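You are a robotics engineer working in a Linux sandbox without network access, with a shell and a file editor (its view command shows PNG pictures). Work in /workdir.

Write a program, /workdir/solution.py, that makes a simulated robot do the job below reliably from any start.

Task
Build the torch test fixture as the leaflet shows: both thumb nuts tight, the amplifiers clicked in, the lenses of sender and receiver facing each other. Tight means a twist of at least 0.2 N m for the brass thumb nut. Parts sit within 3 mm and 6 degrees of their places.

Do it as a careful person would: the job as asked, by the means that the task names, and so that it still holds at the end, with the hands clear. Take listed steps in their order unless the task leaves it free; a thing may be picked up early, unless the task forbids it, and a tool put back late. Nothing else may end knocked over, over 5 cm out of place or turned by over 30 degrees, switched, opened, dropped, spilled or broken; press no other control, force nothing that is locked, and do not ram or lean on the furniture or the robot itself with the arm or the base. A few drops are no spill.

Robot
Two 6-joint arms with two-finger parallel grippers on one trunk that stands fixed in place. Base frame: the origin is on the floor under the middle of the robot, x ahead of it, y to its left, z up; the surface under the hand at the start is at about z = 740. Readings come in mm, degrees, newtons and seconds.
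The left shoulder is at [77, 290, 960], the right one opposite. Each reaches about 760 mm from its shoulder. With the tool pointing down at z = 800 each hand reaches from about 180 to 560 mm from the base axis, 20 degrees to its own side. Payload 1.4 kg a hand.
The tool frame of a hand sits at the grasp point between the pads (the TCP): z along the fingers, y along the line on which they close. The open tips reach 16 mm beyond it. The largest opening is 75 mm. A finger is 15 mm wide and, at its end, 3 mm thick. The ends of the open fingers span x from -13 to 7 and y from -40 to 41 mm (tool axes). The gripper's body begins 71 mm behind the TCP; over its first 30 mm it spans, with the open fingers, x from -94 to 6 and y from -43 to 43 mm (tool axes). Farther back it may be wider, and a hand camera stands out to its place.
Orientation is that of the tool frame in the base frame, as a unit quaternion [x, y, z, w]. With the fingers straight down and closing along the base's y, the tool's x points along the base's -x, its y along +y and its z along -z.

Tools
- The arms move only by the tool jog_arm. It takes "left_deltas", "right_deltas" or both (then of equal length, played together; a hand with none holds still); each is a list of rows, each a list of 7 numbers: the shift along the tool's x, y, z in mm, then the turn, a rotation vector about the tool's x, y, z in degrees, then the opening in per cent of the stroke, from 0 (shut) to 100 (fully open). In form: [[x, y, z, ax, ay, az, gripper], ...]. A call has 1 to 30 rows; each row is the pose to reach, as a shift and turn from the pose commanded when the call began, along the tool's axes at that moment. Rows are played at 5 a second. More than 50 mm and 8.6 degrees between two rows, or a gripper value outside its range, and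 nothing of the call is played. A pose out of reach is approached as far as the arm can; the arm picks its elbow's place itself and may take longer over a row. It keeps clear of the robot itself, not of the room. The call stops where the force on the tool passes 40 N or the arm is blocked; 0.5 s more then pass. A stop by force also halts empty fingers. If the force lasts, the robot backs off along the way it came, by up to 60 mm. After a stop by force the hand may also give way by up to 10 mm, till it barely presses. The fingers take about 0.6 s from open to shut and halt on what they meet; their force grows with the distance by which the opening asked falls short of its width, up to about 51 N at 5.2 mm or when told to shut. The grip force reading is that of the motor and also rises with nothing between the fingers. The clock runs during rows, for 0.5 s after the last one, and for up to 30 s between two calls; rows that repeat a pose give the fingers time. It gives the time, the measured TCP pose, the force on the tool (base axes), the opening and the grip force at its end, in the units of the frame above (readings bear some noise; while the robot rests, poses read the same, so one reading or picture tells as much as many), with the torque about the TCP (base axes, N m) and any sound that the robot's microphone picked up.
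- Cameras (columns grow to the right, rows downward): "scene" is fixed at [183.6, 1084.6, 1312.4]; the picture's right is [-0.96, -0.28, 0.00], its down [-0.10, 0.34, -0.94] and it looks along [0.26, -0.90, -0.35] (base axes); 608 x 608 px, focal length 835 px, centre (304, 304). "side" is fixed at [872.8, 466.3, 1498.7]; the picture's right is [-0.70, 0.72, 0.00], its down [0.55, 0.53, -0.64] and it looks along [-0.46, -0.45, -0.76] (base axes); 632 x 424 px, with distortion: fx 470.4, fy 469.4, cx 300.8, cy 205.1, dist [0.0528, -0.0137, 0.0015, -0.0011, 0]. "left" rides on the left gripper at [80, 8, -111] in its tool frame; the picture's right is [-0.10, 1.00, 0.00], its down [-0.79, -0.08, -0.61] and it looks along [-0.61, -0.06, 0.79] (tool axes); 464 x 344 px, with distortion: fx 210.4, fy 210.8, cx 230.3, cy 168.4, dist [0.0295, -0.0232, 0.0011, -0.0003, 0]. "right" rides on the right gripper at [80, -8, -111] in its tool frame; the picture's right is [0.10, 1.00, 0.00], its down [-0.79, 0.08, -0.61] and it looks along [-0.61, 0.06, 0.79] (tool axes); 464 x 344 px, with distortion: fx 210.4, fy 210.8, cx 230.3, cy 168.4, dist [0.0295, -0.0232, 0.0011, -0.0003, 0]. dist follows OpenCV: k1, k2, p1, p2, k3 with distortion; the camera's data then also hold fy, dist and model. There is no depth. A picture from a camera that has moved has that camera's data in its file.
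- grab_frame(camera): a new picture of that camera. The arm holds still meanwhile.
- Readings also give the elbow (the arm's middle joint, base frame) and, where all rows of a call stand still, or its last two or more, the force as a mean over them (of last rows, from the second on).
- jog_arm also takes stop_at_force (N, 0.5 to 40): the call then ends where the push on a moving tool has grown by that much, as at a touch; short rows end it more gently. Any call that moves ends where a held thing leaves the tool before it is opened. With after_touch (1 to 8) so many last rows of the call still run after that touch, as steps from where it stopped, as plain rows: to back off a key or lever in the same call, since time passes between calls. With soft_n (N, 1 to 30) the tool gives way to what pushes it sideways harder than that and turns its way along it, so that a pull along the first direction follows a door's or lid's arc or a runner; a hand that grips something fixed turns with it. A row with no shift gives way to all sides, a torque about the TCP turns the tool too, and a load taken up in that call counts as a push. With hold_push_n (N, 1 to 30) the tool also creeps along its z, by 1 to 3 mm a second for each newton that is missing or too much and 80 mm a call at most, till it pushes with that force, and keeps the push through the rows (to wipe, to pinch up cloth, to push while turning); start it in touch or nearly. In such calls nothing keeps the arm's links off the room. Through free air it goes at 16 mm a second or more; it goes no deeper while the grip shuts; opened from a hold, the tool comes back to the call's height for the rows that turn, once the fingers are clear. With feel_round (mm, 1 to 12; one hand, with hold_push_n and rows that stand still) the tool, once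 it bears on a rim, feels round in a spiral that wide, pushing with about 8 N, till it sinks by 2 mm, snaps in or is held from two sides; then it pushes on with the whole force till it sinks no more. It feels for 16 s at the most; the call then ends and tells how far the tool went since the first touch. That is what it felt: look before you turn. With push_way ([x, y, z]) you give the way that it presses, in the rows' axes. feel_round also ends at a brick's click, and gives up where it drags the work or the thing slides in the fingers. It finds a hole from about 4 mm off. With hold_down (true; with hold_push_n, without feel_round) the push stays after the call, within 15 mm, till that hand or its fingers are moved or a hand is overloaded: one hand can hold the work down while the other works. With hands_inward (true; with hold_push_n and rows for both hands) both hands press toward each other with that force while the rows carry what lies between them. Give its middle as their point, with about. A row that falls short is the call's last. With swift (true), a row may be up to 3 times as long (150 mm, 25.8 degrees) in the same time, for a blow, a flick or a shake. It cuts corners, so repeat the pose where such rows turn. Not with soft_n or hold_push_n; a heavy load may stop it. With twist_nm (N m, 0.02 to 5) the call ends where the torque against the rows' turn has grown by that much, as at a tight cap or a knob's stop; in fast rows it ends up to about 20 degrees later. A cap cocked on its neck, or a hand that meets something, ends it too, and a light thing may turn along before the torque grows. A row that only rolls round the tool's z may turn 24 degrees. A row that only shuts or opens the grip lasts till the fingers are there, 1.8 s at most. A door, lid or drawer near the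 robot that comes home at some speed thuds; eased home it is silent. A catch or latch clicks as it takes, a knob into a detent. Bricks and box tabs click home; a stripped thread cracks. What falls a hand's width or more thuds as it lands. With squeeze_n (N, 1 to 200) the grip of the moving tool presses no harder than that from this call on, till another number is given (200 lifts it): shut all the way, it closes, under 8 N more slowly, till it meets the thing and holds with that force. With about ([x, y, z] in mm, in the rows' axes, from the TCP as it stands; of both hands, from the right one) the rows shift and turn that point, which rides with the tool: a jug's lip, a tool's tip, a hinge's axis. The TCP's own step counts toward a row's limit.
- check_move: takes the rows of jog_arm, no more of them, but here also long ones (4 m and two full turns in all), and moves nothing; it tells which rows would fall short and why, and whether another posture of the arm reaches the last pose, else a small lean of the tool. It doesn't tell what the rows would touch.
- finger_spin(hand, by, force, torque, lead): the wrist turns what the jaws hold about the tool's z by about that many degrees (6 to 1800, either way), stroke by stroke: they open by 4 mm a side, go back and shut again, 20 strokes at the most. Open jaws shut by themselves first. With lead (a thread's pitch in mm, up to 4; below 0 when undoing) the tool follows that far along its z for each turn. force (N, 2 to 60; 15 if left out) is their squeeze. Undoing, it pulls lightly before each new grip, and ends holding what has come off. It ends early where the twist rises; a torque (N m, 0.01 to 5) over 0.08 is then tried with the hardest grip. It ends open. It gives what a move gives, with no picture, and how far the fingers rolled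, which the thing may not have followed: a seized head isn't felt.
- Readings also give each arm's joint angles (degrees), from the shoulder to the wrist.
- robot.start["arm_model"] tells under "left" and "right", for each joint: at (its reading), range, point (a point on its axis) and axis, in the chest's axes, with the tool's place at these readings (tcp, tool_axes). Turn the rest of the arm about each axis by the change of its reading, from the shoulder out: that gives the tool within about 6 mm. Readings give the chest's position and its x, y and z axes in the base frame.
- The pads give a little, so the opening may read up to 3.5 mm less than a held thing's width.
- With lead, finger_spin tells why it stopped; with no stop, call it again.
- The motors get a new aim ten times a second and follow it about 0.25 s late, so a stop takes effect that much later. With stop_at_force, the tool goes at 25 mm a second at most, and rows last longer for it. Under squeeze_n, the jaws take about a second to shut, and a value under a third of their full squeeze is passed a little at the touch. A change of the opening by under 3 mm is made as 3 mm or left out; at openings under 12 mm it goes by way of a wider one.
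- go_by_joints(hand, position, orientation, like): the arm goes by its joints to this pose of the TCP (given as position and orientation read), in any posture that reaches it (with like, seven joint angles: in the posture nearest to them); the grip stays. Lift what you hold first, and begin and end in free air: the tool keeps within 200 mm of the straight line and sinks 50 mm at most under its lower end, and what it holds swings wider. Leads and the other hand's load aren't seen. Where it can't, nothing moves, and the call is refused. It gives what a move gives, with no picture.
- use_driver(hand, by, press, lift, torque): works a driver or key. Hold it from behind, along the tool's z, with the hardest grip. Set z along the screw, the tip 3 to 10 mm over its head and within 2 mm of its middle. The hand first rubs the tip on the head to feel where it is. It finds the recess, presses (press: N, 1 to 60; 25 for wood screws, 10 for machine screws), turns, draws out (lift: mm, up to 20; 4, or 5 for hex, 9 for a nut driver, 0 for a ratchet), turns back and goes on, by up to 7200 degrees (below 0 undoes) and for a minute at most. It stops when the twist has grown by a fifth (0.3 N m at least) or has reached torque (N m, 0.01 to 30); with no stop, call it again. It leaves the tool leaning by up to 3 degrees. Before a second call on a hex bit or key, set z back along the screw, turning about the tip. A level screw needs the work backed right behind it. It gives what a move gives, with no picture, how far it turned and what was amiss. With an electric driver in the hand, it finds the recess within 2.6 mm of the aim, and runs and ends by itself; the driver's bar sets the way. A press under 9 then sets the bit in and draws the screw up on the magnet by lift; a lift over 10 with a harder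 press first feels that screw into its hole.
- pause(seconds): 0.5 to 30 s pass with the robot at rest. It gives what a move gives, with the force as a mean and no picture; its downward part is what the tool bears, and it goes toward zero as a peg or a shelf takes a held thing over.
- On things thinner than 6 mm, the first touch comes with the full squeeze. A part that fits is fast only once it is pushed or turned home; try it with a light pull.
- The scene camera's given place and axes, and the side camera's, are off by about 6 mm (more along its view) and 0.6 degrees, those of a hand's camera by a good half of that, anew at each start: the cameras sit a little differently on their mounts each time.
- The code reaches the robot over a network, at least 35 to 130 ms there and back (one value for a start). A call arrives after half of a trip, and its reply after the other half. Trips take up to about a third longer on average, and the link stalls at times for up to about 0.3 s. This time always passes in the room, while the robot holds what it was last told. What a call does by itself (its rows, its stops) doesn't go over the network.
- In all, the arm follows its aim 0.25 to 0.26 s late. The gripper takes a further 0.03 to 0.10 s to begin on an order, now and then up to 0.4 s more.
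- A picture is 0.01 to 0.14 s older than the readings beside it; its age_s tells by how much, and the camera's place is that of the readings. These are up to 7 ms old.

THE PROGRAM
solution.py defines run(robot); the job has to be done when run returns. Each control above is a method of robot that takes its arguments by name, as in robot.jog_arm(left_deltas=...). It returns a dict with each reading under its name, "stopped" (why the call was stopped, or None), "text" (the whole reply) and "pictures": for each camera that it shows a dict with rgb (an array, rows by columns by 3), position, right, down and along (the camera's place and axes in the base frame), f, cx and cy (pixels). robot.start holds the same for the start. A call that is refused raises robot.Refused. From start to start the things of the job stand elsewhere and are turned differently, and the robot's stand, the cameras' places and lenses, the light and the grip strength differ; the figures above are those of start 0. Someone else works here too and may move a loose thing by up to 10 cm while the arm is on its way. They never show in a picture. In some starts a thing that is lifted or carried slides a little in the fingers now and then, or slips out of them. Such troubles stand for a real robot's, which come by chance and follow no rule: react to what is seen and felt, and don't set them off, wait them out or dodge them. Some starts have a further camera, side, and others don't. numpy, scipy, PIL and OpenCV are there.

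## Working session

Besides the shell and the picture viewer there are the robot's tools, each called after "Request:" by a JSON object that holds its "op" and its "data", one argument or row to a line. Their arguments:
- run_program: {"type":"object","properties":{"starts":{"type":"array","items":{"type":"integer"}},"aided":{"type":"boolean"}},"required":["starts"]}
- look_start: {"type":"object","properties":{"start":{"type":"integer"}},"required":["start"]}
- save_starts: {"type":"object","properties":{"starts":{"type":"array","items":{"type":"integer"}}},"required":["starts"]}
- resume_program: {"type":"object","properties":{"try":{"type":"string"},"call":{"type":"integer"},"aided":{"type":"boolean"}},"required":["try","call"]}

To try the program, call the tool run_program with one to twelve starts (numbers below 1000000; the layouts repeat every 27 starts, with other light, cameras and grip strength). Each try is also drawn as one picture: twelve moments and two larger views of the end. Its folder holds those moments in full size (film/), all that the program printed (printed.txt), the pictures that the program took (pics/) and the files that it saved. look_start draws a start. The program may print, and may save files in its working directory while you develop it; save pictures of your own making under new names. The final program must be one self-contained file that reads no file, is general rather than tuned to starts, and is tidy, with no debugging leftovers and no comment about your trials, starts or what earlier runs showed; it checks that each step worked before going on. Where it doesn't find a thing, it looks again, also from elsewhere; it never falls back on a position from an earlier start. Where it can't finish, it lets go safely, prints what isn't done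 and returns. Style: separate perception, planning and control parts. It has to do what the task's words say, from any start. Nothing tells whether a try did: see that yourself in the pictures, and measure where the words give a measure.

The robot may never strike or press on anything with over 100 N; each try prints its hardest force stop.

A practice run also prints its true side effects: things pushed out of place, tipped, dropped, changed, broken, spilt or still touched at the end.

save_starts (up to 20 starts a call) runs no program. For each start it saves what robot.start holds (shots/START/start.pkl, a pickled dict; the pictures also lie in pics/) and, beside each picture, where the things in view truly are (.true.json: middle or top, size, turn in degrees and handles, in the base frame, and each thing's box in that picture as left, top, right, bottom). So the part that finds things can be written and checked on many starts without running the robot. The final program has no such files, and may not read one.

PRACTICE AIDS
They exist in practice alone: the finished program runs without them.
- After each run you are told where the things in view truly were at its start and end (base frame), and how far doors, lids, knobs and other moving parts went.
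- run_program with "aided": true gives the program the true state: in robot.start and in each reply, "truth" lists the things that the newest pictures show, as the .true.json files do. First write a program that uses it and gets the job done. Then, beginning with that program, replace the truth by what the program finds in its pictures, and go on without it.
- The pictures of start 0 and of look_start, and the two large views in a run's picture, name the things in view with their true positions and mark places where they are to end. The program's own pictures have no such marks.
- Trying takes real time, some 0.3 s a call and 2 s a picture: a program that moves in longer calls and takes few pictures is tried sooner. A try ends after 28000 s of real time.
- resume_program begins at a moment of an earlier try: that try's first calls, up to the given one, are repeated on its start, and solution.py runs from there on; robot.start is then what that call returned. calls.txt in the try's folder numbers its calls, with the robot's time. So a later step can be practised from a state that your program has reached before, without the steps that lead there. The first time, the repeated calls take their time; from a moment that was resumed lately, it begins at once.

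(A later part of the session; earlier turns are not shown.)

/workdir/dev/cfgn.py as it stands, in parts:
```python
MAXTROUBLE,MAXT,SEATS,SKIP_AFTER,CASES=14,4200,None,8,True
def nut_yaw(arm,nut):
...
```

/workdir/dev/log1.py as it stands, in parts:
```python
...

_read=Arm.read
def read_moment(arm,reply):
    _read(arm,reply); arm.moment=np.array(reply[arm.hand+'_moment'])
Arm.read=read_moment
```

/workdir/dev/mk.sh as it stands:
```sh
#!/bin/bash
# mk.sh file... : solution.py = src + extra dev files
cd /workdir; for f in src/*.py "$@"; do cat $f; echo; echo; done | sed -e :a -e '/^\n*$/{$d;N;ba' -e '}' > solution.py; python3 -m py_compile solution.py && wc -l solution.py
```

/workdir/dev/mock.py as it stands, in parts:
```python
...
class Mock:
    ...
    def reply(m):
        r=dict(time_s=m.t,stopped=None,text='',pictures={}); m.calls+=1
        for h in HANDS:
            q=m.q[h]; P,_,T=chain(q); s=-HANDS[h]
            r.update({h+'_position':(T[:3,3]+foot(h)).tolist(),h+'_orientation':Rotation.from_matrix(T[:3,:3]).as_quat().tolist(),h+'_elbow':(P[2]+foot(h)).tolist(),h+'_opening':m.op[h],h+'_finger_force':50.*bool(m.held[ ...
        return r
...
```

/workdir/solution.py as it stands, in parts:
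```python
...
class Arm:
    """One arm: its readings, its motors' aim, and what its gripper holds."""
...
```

View /workdir/v/ends.png

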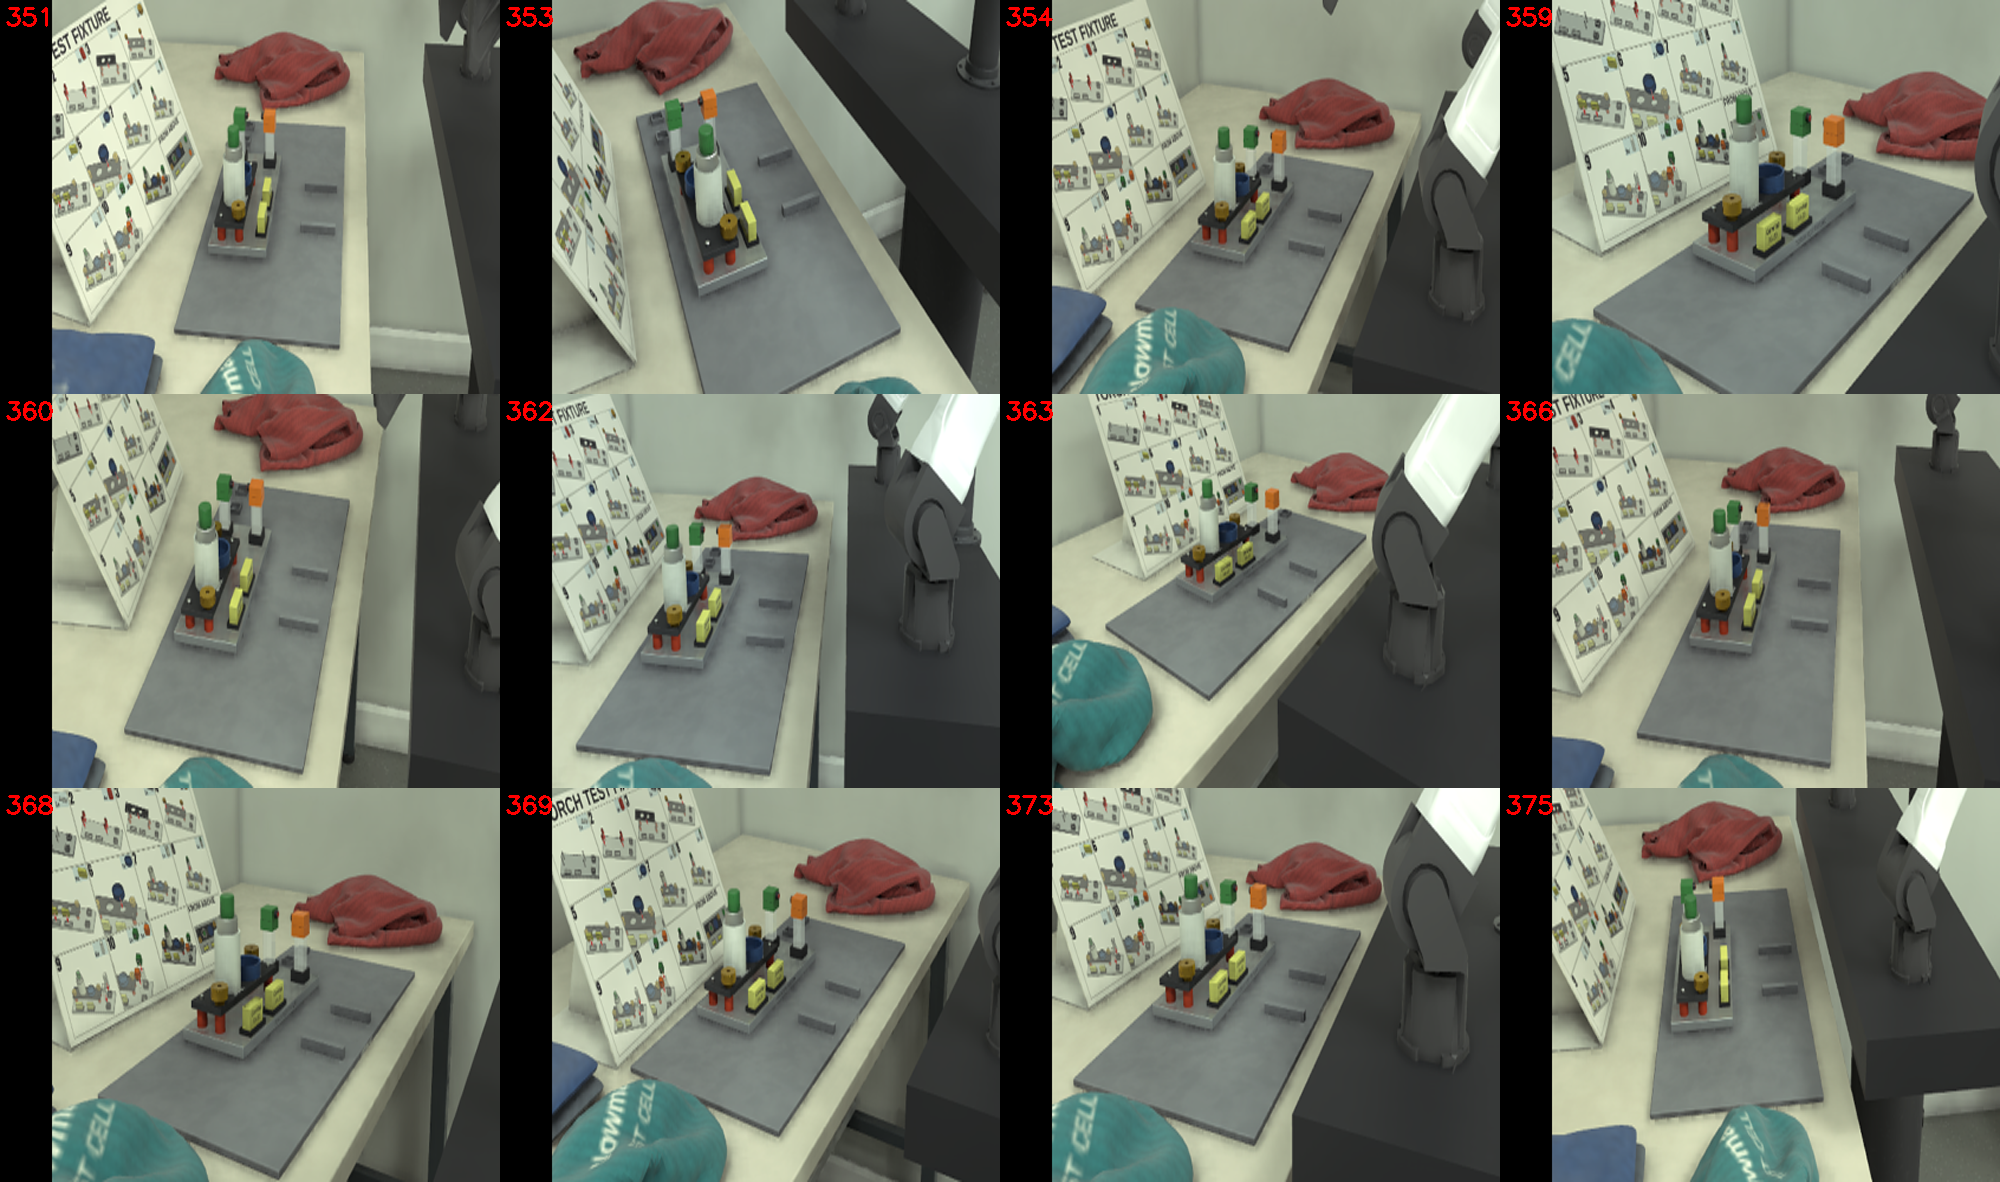

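```bash
cd /workdir && cmp solution.py runs/039_start353/solution.py && echo same; python3 - <<'E'
import glob,cv2,numpy as np,os
def hands(d): return sorted([f for f in glob.glob(d+'/pics/*.png') if 'left' in f or 'right' in f],key=lambda f:int(os.path.basename(f).split('_')[0]))
T=[]
for d in sorted(glob.glob('runs/039_start*')):
    f=hands(d)[-1]; im=cv2.resize(cv2.imread(f)[:230,82:382],(480,368),interpolation=cv2.INTER_CUBIC); cv2.putText(im,d[-3:],(5,25),0,0.8,(0,0,255),2); T.append(im)
cv2.imwrite('v/last.png',np.vstack([np.hstack(T[i:i+4]) for i in range(0,12,4)]))
E
sed -n '410,425p;615,640p' runs/039_start353/calls.txt | tr '\n' ';'; echo; ls runs/039_start353/pics | grep png | sort -n | tr '\n' ' '; echo; grep -n go_by runs/039_start373/calls.txt | tr '\n' ';'
```

```text
same
410 831.5 s jog_arm;411 832.9 s jog_arm;412 838.7 s jog_arm;413 842.5 s jog_arm;414 843.9 s jog_arm;415 847.8 s jog_arm;416 851.4 s jog_arm;417 852.8 s jog_arm;418 854.1 s jog_arm;419 857.2 s jog_arm;420 858.4 s jog_arm;421 859.1 s go_by_joints;422 861.7 s jog_arm;423 862.9 s jog_arm;424 865.6 s jog_arm;425 866.8 s jog_arm;615 1249.3 s jog_arm;616 1253.1 s jog_arm;617 1256.7 s jog_arm;618 1258.2 s jog_arm;619 1261.6 s jog_arm;620 1262.8 s jog_arm;621 1263.5 s go_by_joints;622 1266.1 s jog_arm;623 1267.5 s jog_arm;624 1268.9 s jog_arm;625 1270.1 s jog_arm;626 1273.0 s jog_arm;627 1274.2 s jog_arm;628 1274.9 s go_by_joints;629 1276.9 s jog_arm;630 1278.3 s jog_arm;631 1279.7 s jog_arm;632 1280.8 s jog_arm;633 1287.3 s jog_arm;634 1288.5 s jog_arm;635 1289.3 s go_by_joints;636 1291.0 s jog_arm;637 1291.1 s grab_frame;638 1291.2 s grab_frame;639 1292.4 s pause;640 1292.4 s grab_frame;
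000_left.png 000_right.png 000_scene.png 000_side.png 006_scene.png 007_scene.png 008_side.png 013_left.png 017_left.png 022_left.png 027_left.png 031_left.png 038_left.png 043_left.png 047_left.png 052_right.png 057_right.png 061_right.png 066_right.png 069_right.png 074_right.png 079_right.png 083_right.png 088_right.png 092_right.png 097_right.png 100_right.png 107_right.png 111_right.png 115_right.png 119_right.png 123_right.png 126_scene.png 127_side.png 130_right.png 136_right.png 139_scene.png 140_side.png 142_right.png 155_scene.png 156_side.png 158_right.png 162_scene.png 163_side.png 166_left.png 172_left.png 174_scene.png 175_side.png 177_left.png 188_scene.png 189_side.png 191_left.png 193_scene.png 194_side.png 197_left.png 204_left.png 206_scene.png 207_side.png 209_left.png 218_scene.png 219_side.png 221_left.png 224_scene.png 225_side.png 227_right.png 235_right.png 237_scene.png 238_side.png 240_right.png 251_scene.png 252_side.png 254_right.png 256_scene.png 257_side.png 260_right.png 267_right.png 269_scene.png 270_side.png 272_right.png 281_scene.png 282_side.png 284_right.png 287_scene.png 288_side.png 291_left.png 298_left.png 301_scene.png 302_side.png 304_left.png 311_scene.png 312_side.png 314_left.png 317_left.png 319_scene.png 320_side.png 322_left.png 329_left.png 332_scene.png 333_side.png 335_left.png 344_scene.png 345_side.png 347_left.png 349_scene.png 350_side.png 353_left.png 409_scene.png 410_side.png 412_left.png 415_scene.png 416_side.png 419_left.png 469_scene.png 470_side.png 472_left.png 474_scene.png 475_side.png 478_left.png 488_scene.png 489_side.png 491_left.png 495_scene.png 496_side.png 499_right.png 506_right.png 508_scene.png 509_side.png 512_right.png 517_scene.png 518_side.png 520_right.png 523_scene.png 524_side.png 526_left.png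 534_left.png 537_scene.png 538_side.png 540_left.png 548_scene.png 549_side.png 551_left.png 554_scene.png 555_side.png 557_right.png 615_scene.png 616_side.png 618_right.png 621_scene.png 622_side.png 624_right.png 675_scene.png 676_side.png 678_right.png 680_scene.png 681_side.png 683_right.png 690_scene.png 691_side.png 693_right.png 695_scene.png 696_side.png 699_right.png 707_right.png 710_scene.png 711_side.png 713_right.png 716_scene.png 717_side.png 719_right.png 726_scene.png 727_side.png 729_right.png 733_scene.png 734_side.png 737_left.png 745_left.png 748_scene.png 749_side.png 752_left.png 757_scene.png 758_side.png 760_left.png 764_scene.png 765_side.png 768_right.png 776_right.png 778_scene.png 779_side.png 781_right.png 798_scene.png 799_side.png 801_right.png 803_scene.png 804_side.png 807_right.png 816_right.png 818_scene.png 819_side.png 821_right.png 828_scene.png 829_side.png 831_right.png 833_scene.png 834_side.png 836_right.png 845_right.png 847_scene.png 848_side.png 851_right.png 856_scene.png 857_side.png 859_right.png 861_scene.png 862_side.png 864_right.png 871_right.png 874_scene.png 875_side.png 878_right.png 883_scene.png 884_side.png 886_right.png 890_scene.png 891_side.png 894_left.png 902_left.png 905_scene.png 906_side.png 909_left.png 914_scene.png 915_side.png 917_left.png 919_scene.png 920_side.png 923_left.png 931_left.png 933_scene.png 934_side.png 936_left.png 951_scene.png 952_side.png 954_left.png 957_scene.png 958_side.png 960_right.png 967_right.png 969_scene.png 970_side.png 972_right.png 987_scene.png 988_side.png 990_right.png 1008_scene.png 1009_side.png 1011_right.png 1028_scene.png 1029_side.png 1031_right.png 1049_scene.png 1050_side.png 1052_right.png 1055_scene.png 1056_side.png 1059_left.png 1067_left.png 1069_scene.png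 1070_side.png 1072_left.png 1082_scene.png 1083_side.png 1085_left.png 1104_scene.png 1105_side.png 1107_left.png 1127_scene.png 1128_side.png 1131_left.png 1149_scene.png 1150_side.png 1152_left.png 1171_scene.png 1172_side.png 1175_left.png 1184_scene.png 1185_side.png 1188_left.png 1197_scene.png 1198_side.png 1200_left.png 1215_left.png 1219_left.png 1224_left.png 1225_scene.png 1226_side.png 1229_left.png 1231_scene.png 1232_side.png 1234_left.png 1241_left.png 1243_scene.png 1244_side.png 1247_left.png 1252_scene.png 1253_side.png 1255_left.png 1257_scene.png 1258_side.png 1261_left.png 1268_left.png 1271_scene.png 1272_side.png 1274_left.png 1284_scene.png 1285_side.png 1287_left.png 1291_scene.png 1292_side.png 1295_right.png 1303_right.png 1305_scene.png 1306_side.png 1309_right.png 1319_scene.png 1320_side.png 1322_right.png 1324_scene.png 1325_side.png 1328_right.png 1338_right.png 1340_scene.png 1341_side.png 1344_right.png 1355_scene.png 1356_side.png 1358_right.png 1360_scene.png 1361_side.png 1363_right.png 1371_right.png 1373_scene.png 1374_side.png 1376_right.png 1386_scene.png 1387_side.png 1389_right.png 1392_right.png 1394_scene.png 1395_side.png 1398_right.png 1405_right.png 1407_scene.png 1408_side.png 1411_right.png 1428_scene.png 1429_side.png 1431_right.png 1435_right.png 1439_right.png 1442_right.png 1445_scene.png 1446_side.png 1448_right.png 1457_right.png 1460_scene.png 1461_side.png 1463_right.png 1470_scene.png 1471_side.png 1473_right.png 1476_right.png 1477_scene.png 1478_side.png 1481_right.png 1482_scene.png 1483_side.png 
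1:1 0.8 s go_by_joints;3:3 4.3 s go_by_joints;277:277 565.8 s go_by_joints;445:445 919.8 s go_by_joints;450:450 927.0 s go_by_joints;455:455 937.5 s go_by_joints;512:512 1020.4 s go_by_joints;599:599 1276.5 s go_by_joints;604:604 1285.6 s go_by_joints;609:609 1291.5 s go_by_joints;708:708 1461.0 s go_by_joints;
```

View /workdir/v/last.png

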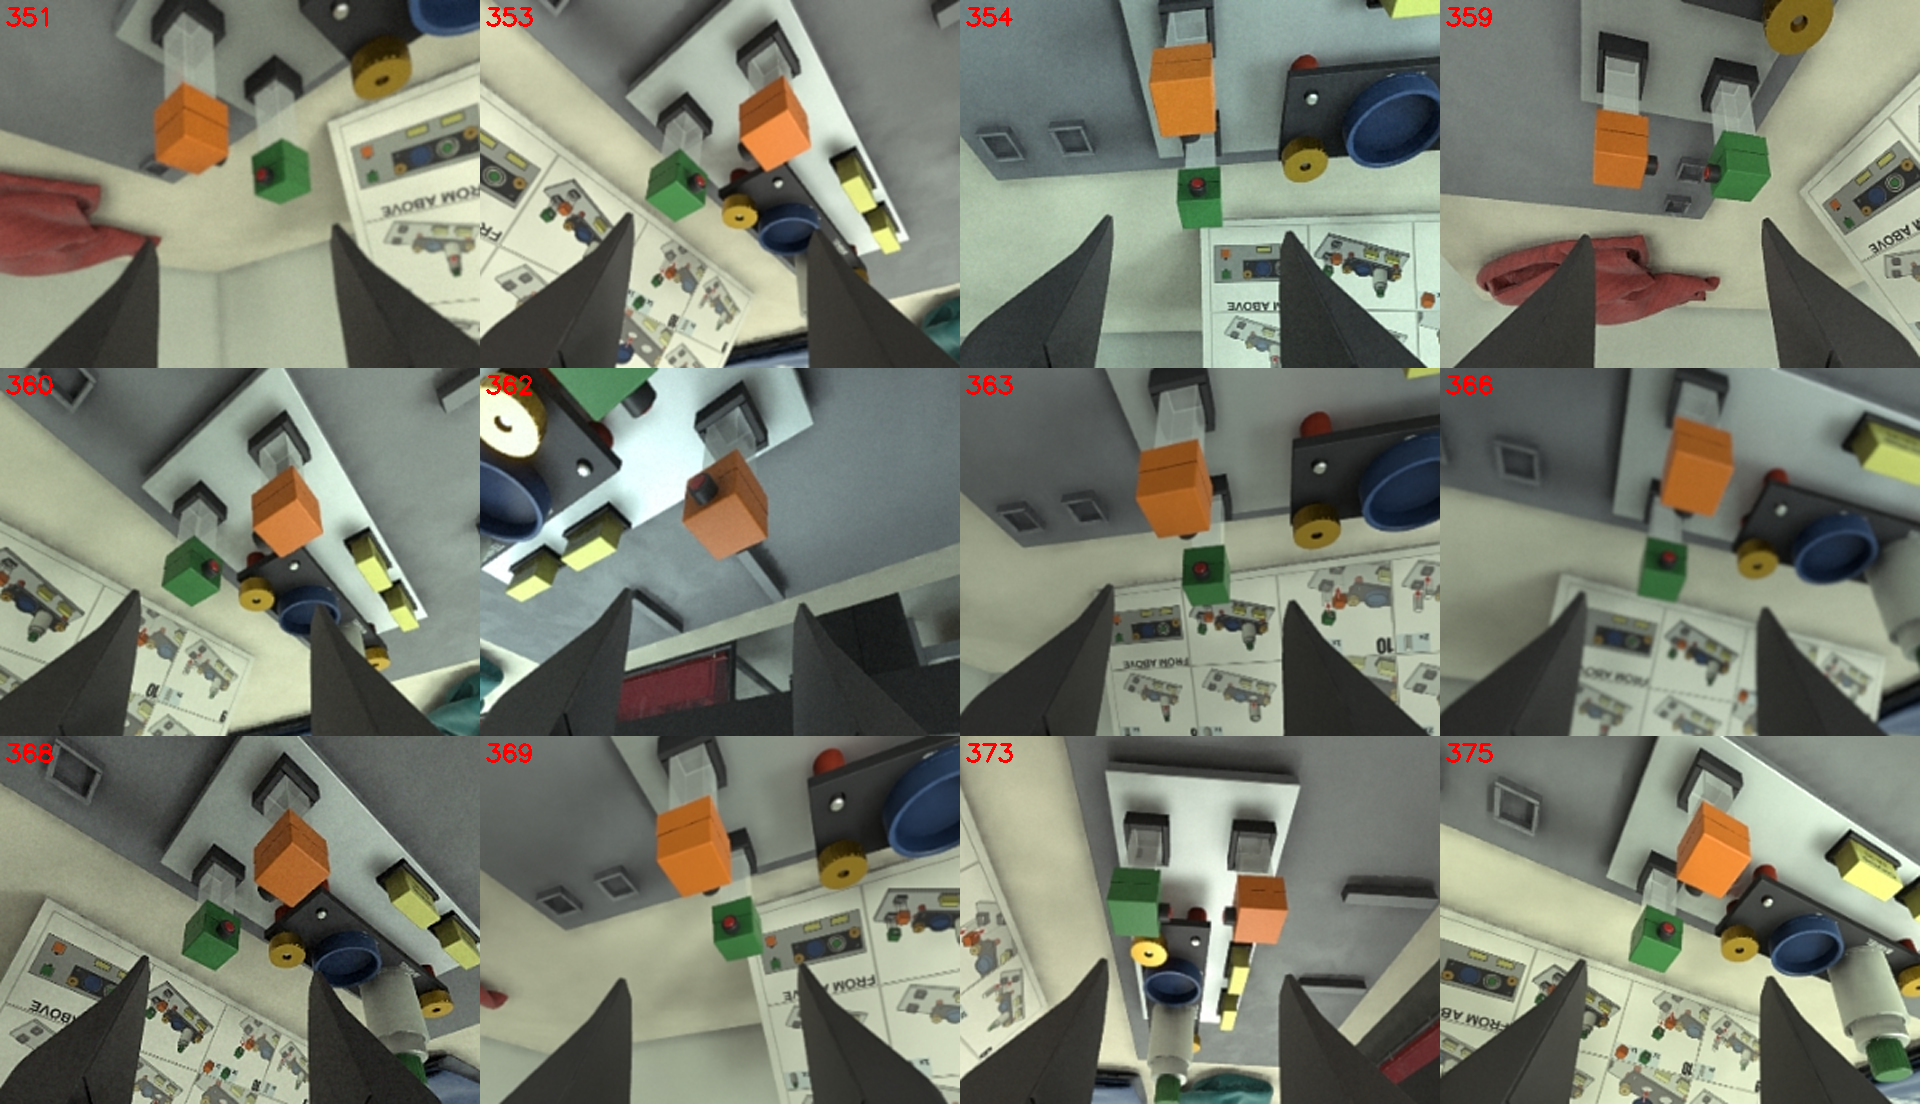

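View /workdir/runs/039_start353/film.png

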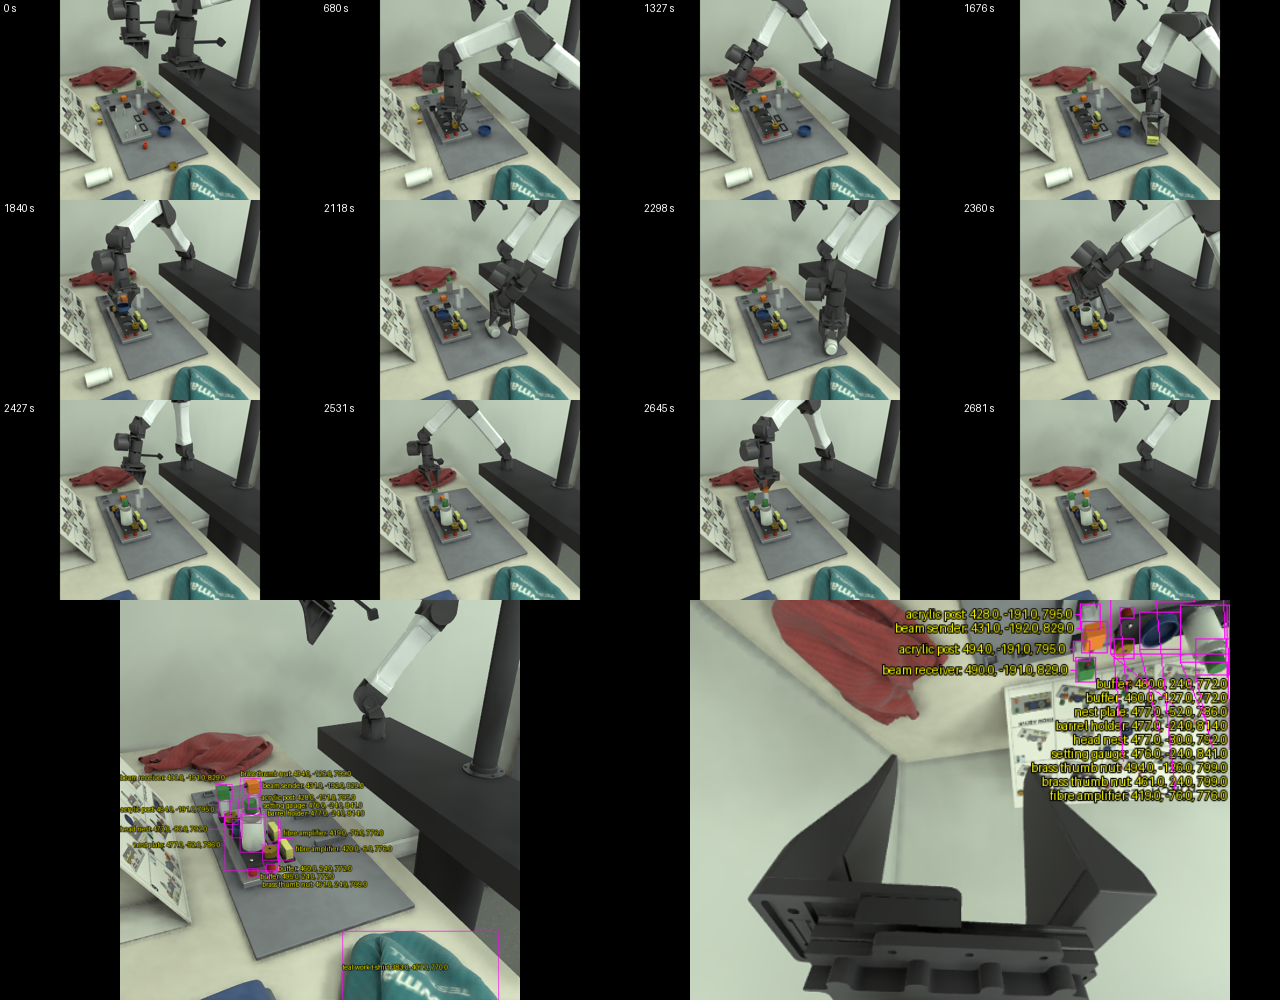

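```bash
cd /workdir && python3 - <<'E'
import glob,cv2,numpy as np,os
num=lambda f:int(os.path.basename(f).split('_')[0])
def sheet(fs,name,cols,size=(400,297)):
    T=[]
    for f in fs:
        im=cv2.imread(f)
        if 'scene' in f: im=im[200:520,100:530]
        im=cv2.resize(im,size,interpolation=cv2.INTER_CUBIC); cv2.putText(im,f.split('/')[1][-3:]+' '+os.path.basename(f)[:-4],(5,20),0,0.6,(0,0,255),2); T.append(im)
    T+=[T[0]*0]*(-len(T)%cols); cv2.imwrite('v/'+name,np.vstack([np.hstack(T[i:i+cols]) for i in range(0,len(T),cols)]))
fs=[f for f in sorted(glob.glob('runs/039_start353/pics/*.png'),key=num) if 1059<=num(f)<=1268 and 'side' not in f]
sheet(fs[:30],'a353.png',5)
fs=[f for f in sorted(glob.glob('runs/039_start373/pics/*.png'),key=num) if 255<=num(f)<=345 and 'side' not in f]
sheet(fs[:20],'a373.png',5)
E
```

```text
(no output)
```

View /workdir/v/a353.png

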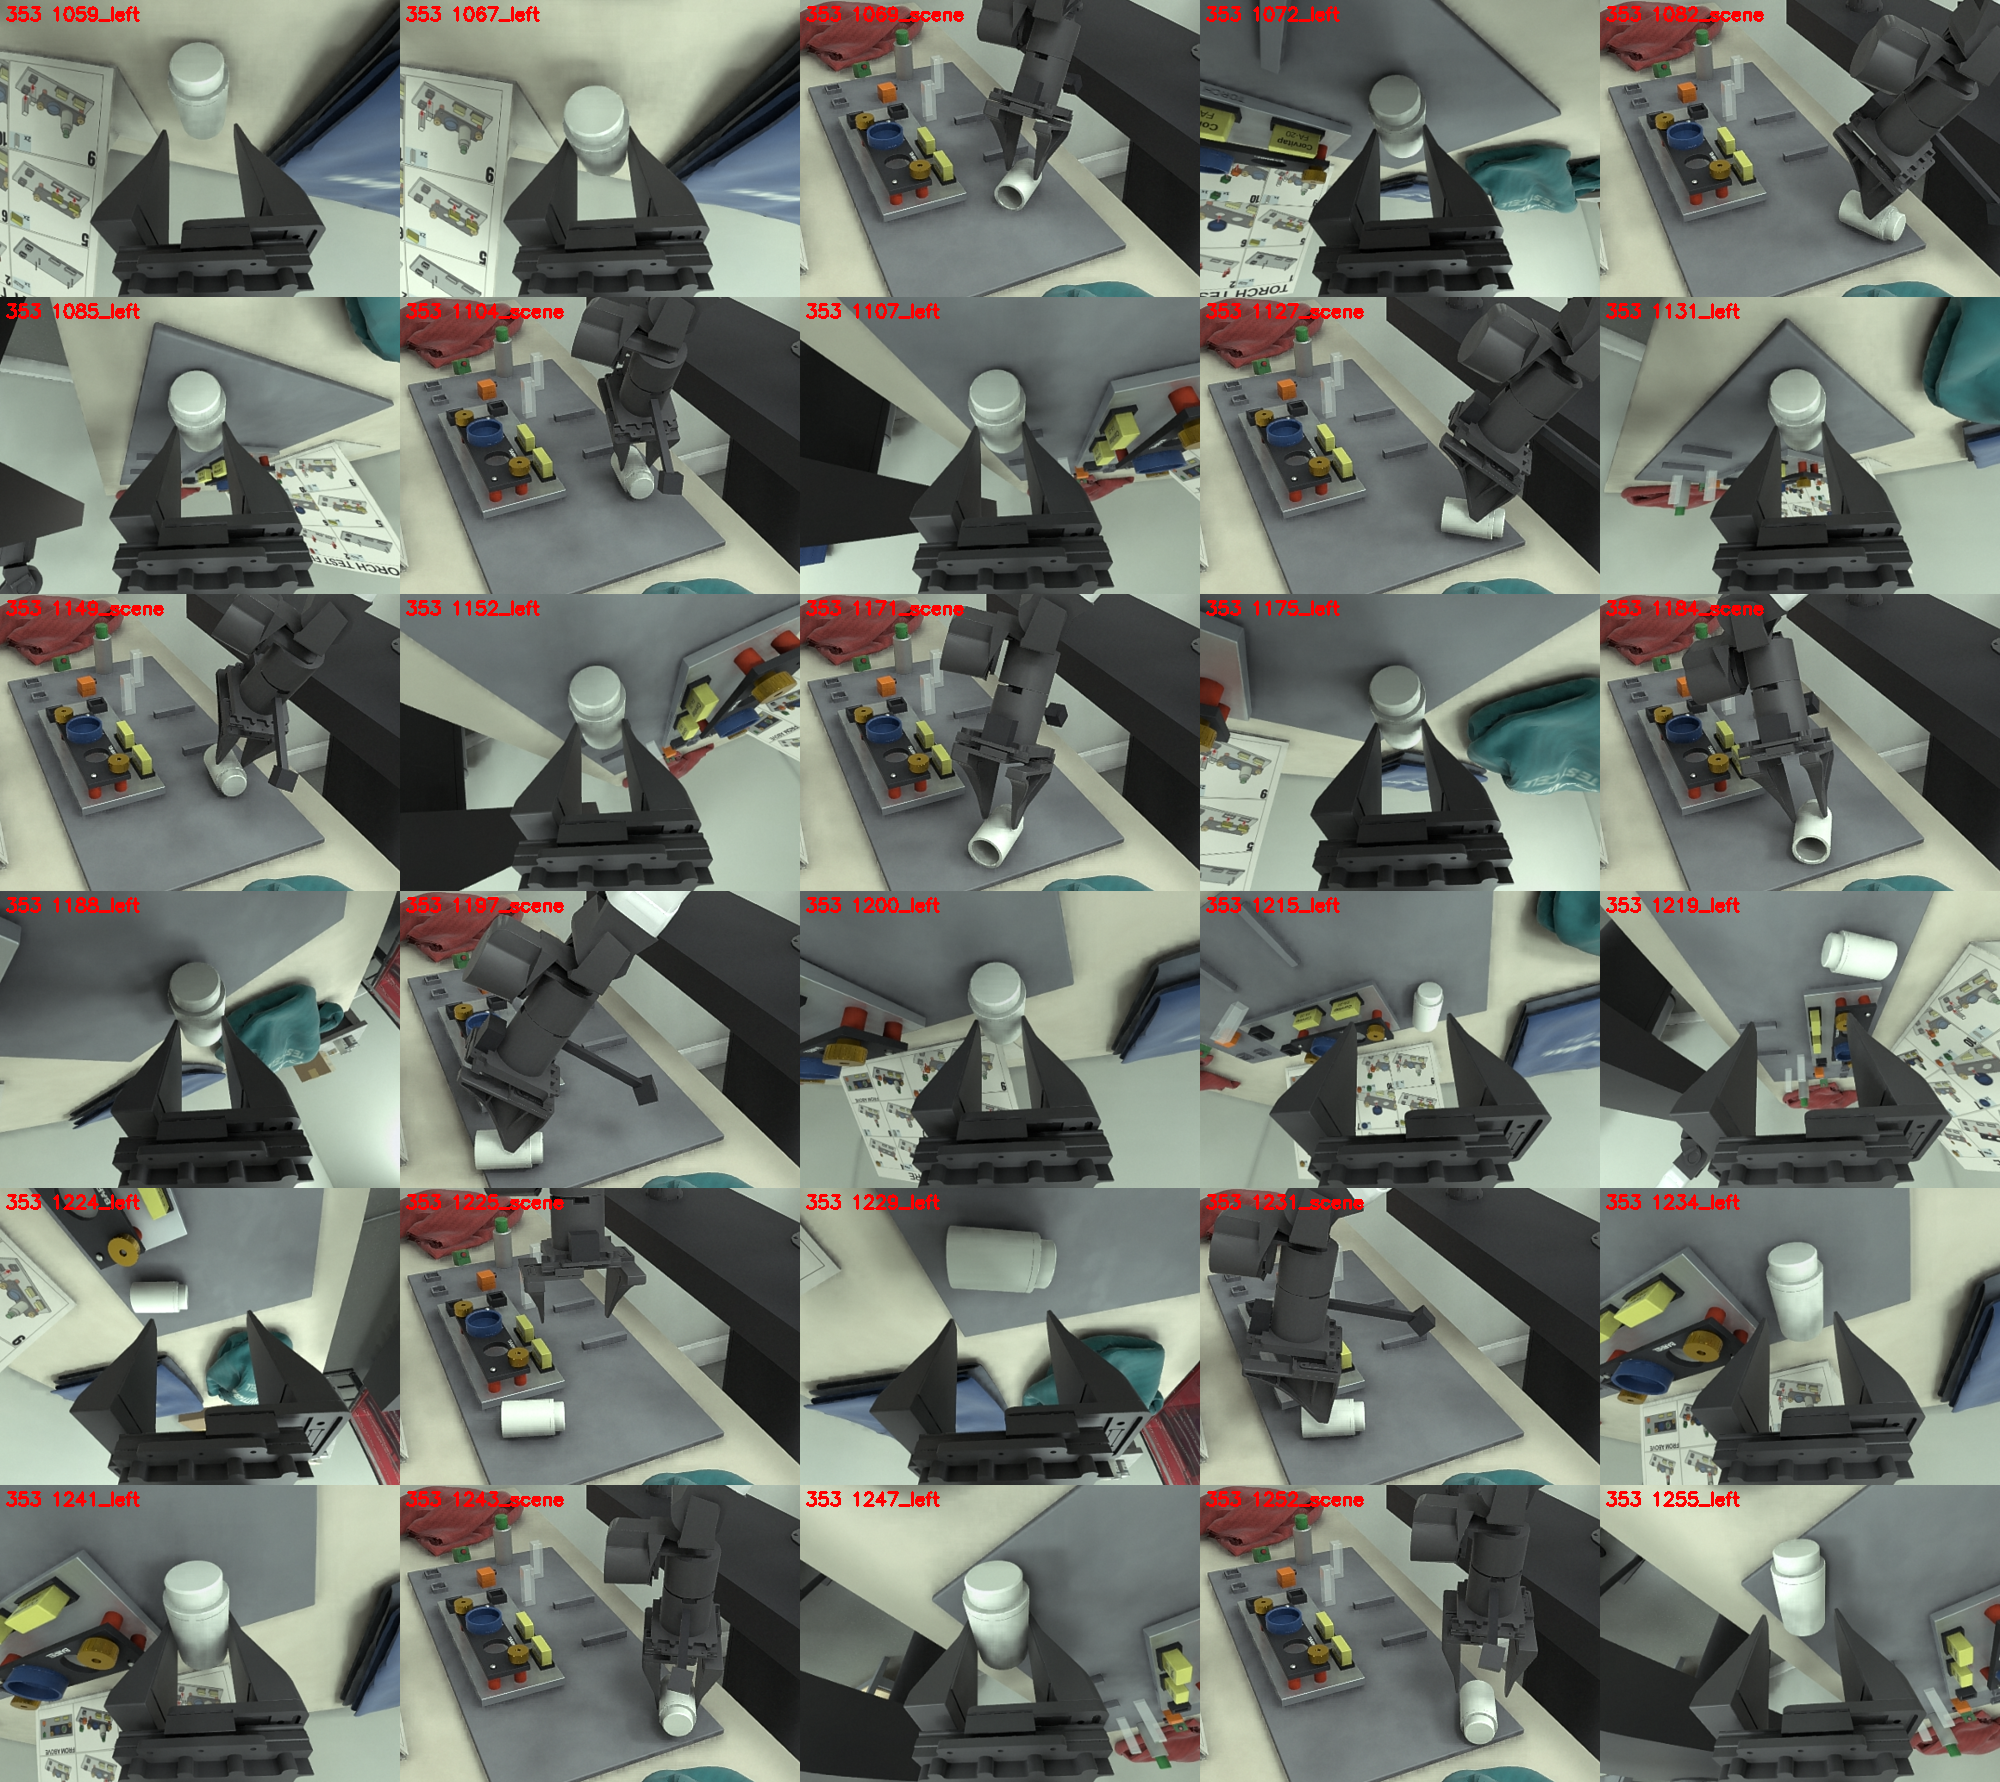

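View /workdir/v/a373.png

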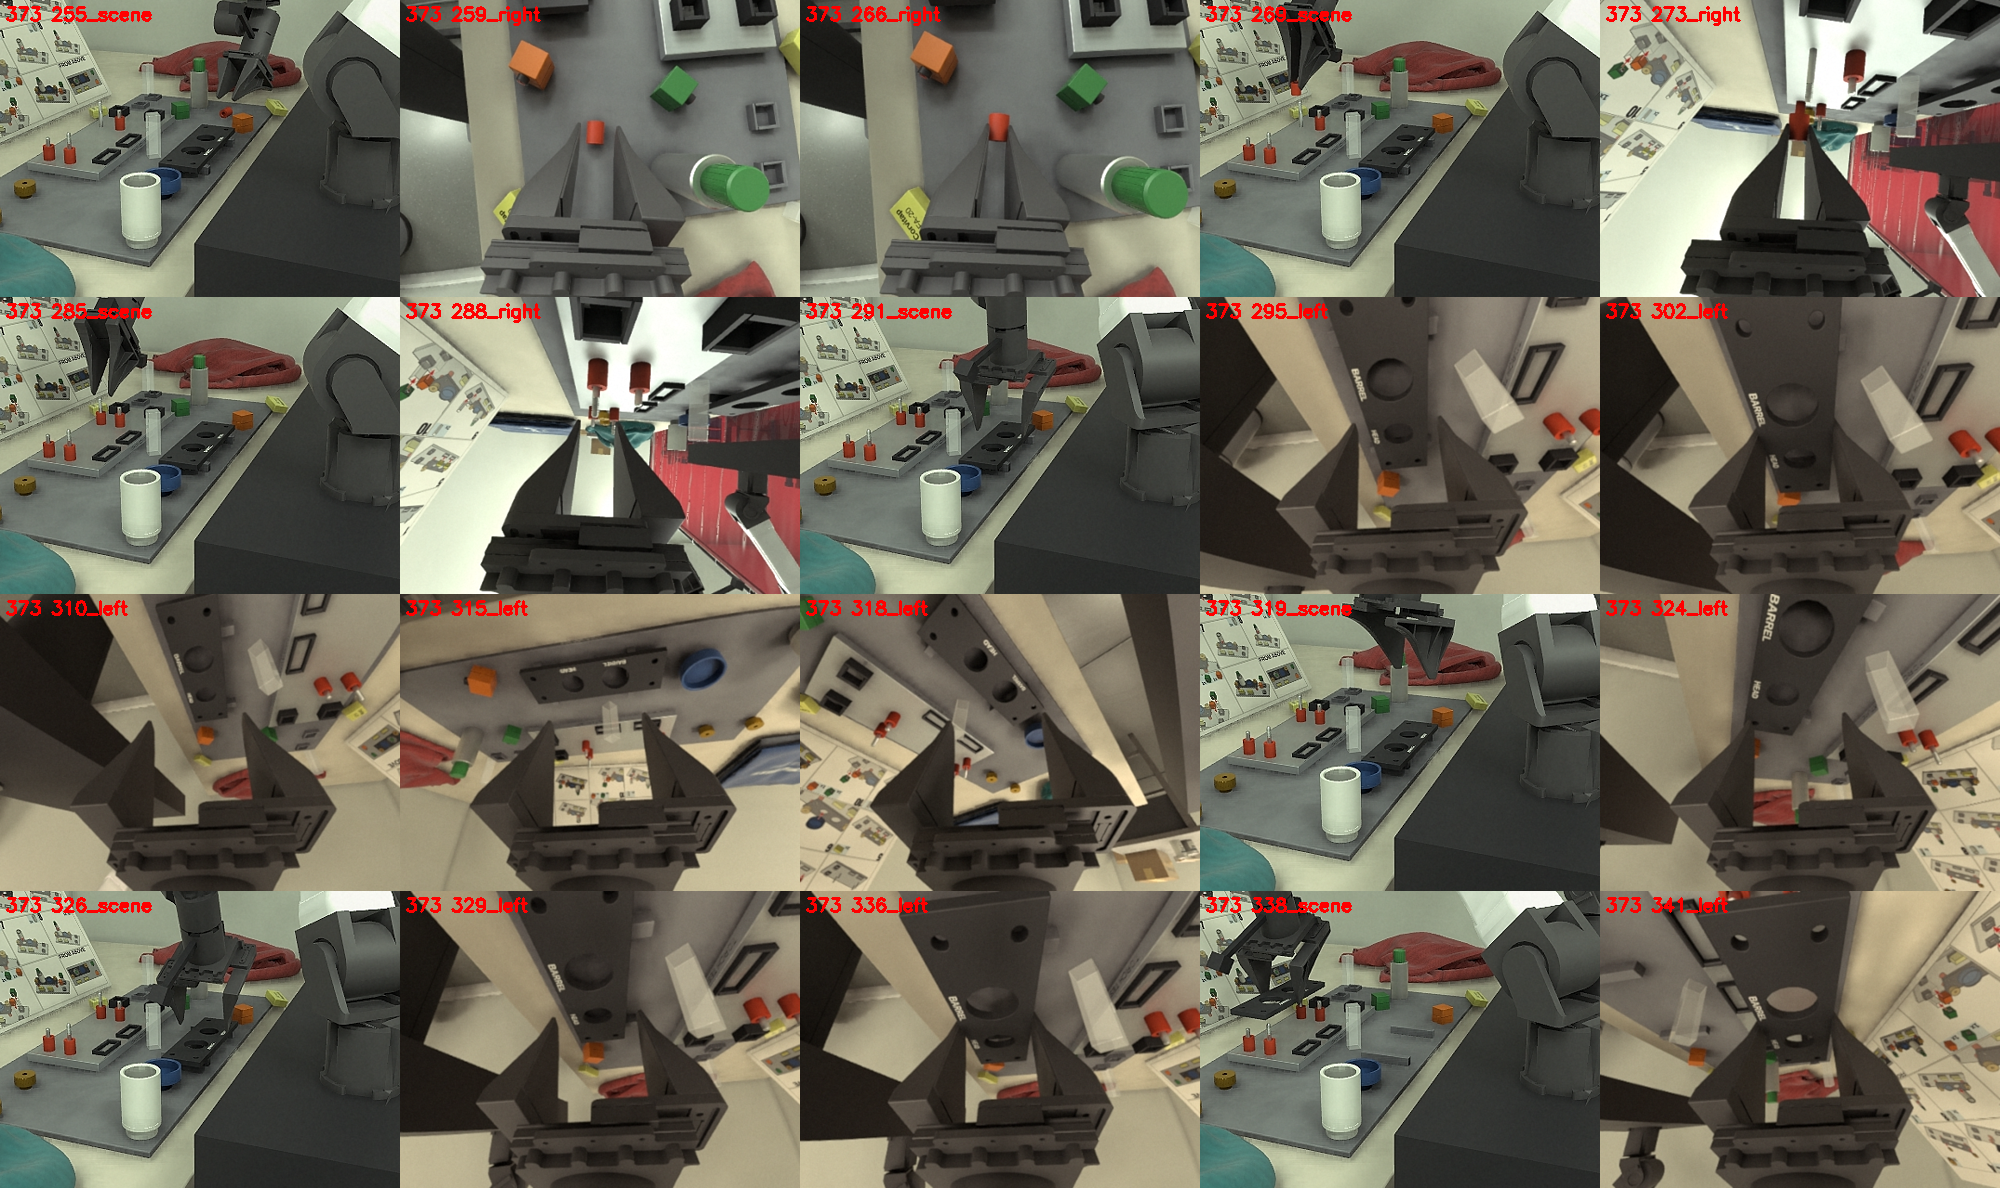

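```bash
cd /workdir && cmp solution.py bak/solution_0030.py && echo saved; grep -n "moment\|SEATS" dev/log1.py | head; python3 - <<'E'
s=open('/workdir/dev/cfgn.py').read()
s=s.replace('14,4200,None,8,True','14,4200,7,8,False')
s+='''
_read=Arm.read
def read(self,reply):
    _read(self,reply); self.moment=reply[self.hand+'_moment']
Arm.read=read
'''
open('/workdir/dev/cfgn2.py','w').write(s)
E
grep -n "CASES" dev/log1.py | head -5; dev/mk.sh dev/log1.py dev/cfgn2.py
```

```text
saved
4:MAXTROUBLE,MAXT,SEATS,SKIP_AFTER,CASES=8,3000,None,None,True
83:def let_go(arm,opening): G.end=(arm.moment.copy(),arm.opening,arm.tool,(arm.aim-arm.q) if arm.aim is not None else None)
131:    if SEATS is not None: s.seats=[s.seats[i] for i in SEATS]
149:def read_moment(arm,reply):
150:    _read(arm,reply); arm.moment=np.array(reply[arm.hand+'_moment'])
151:Arm.read=read_moment
4:MAXTROUBLE,MAXT,SEATS,SKIP_AFTER,CASES=8,3000,None,None,True
48:    if CASES or tag=='survey': pickle.dump(dict(views=[vdump(v) for v in views],bench=bdump(G.job.bench),truth=G.truth,F=G.F,t=G.t,arms=[dict(q=a.q,cal=dict(a.calibration.__dict__,records=[]),opening=a.opening) for a in G.job.arms],**extra),open(f'case_{G.pics:03d}_{tag}.pkl','wb'))
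2975 solution.py
```

```bash
cd /workdir && sed 's/14,4200,None,8,True/14,4200,range(7),8,False/' dev/cfgn.py > dev/cfgn2.py && head -1 dev/cfgn2.py && sed -n 126,151p dev/log1.py | cut -c1-220 && dev/mk.sh dev/log1.py dev/cfgn2.py
```

```text
MAXTROUBLE,MAXT,SEATS,SKIP_AFTER,CASES=14,4200,range(7),8,False
    _choose(J,seat)
Job.work_on=work_on
_run=run; _init=Job.__init__
def init(s,r):
    _init(s,r); G.job=s; G.spy=r
    if SEATS is not None: s.seats=[s.seats[i] for i in SEATS]
Job.__init__=init
_print=print
def print(*a,**k):
    _print(*a,**k)
    if k: return
    log('!!',*a,round(G.t))
    import sys; e=sys.exc_info()[1]
    if e is not None and not isinstance(e,Trouble): log('BUG',traceback.format_exc()[-900:]); _print('BUG')
    G.troubles+=str(a[0]).startswith('Trying')
    if G.troubles>=MAXTROUBLE or G.t>MAXT: raise KeyError('dev cap')
def run(robot):
    t=time.process_time()
    try: _run(Spy(robot))
    except Exception as e: log(traceback.format_exc()[-900:] if 'dev cap' not in str(e) else 'CAP'); _print('CRASH' if 'dev cap' not in str(e) else 'CAP')
    pickle.dump(G.moves,open('moves.pkl','wb')); log('END',G.t,'calls',G.calls,clocks())

_read=Arm.read
def read_moment(arm,reply):
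    _read(arm,reply); arm.moment=np.array(reply[arm.hand+'_moment'])
Arm.read=read_moment
2970 solution.py
```

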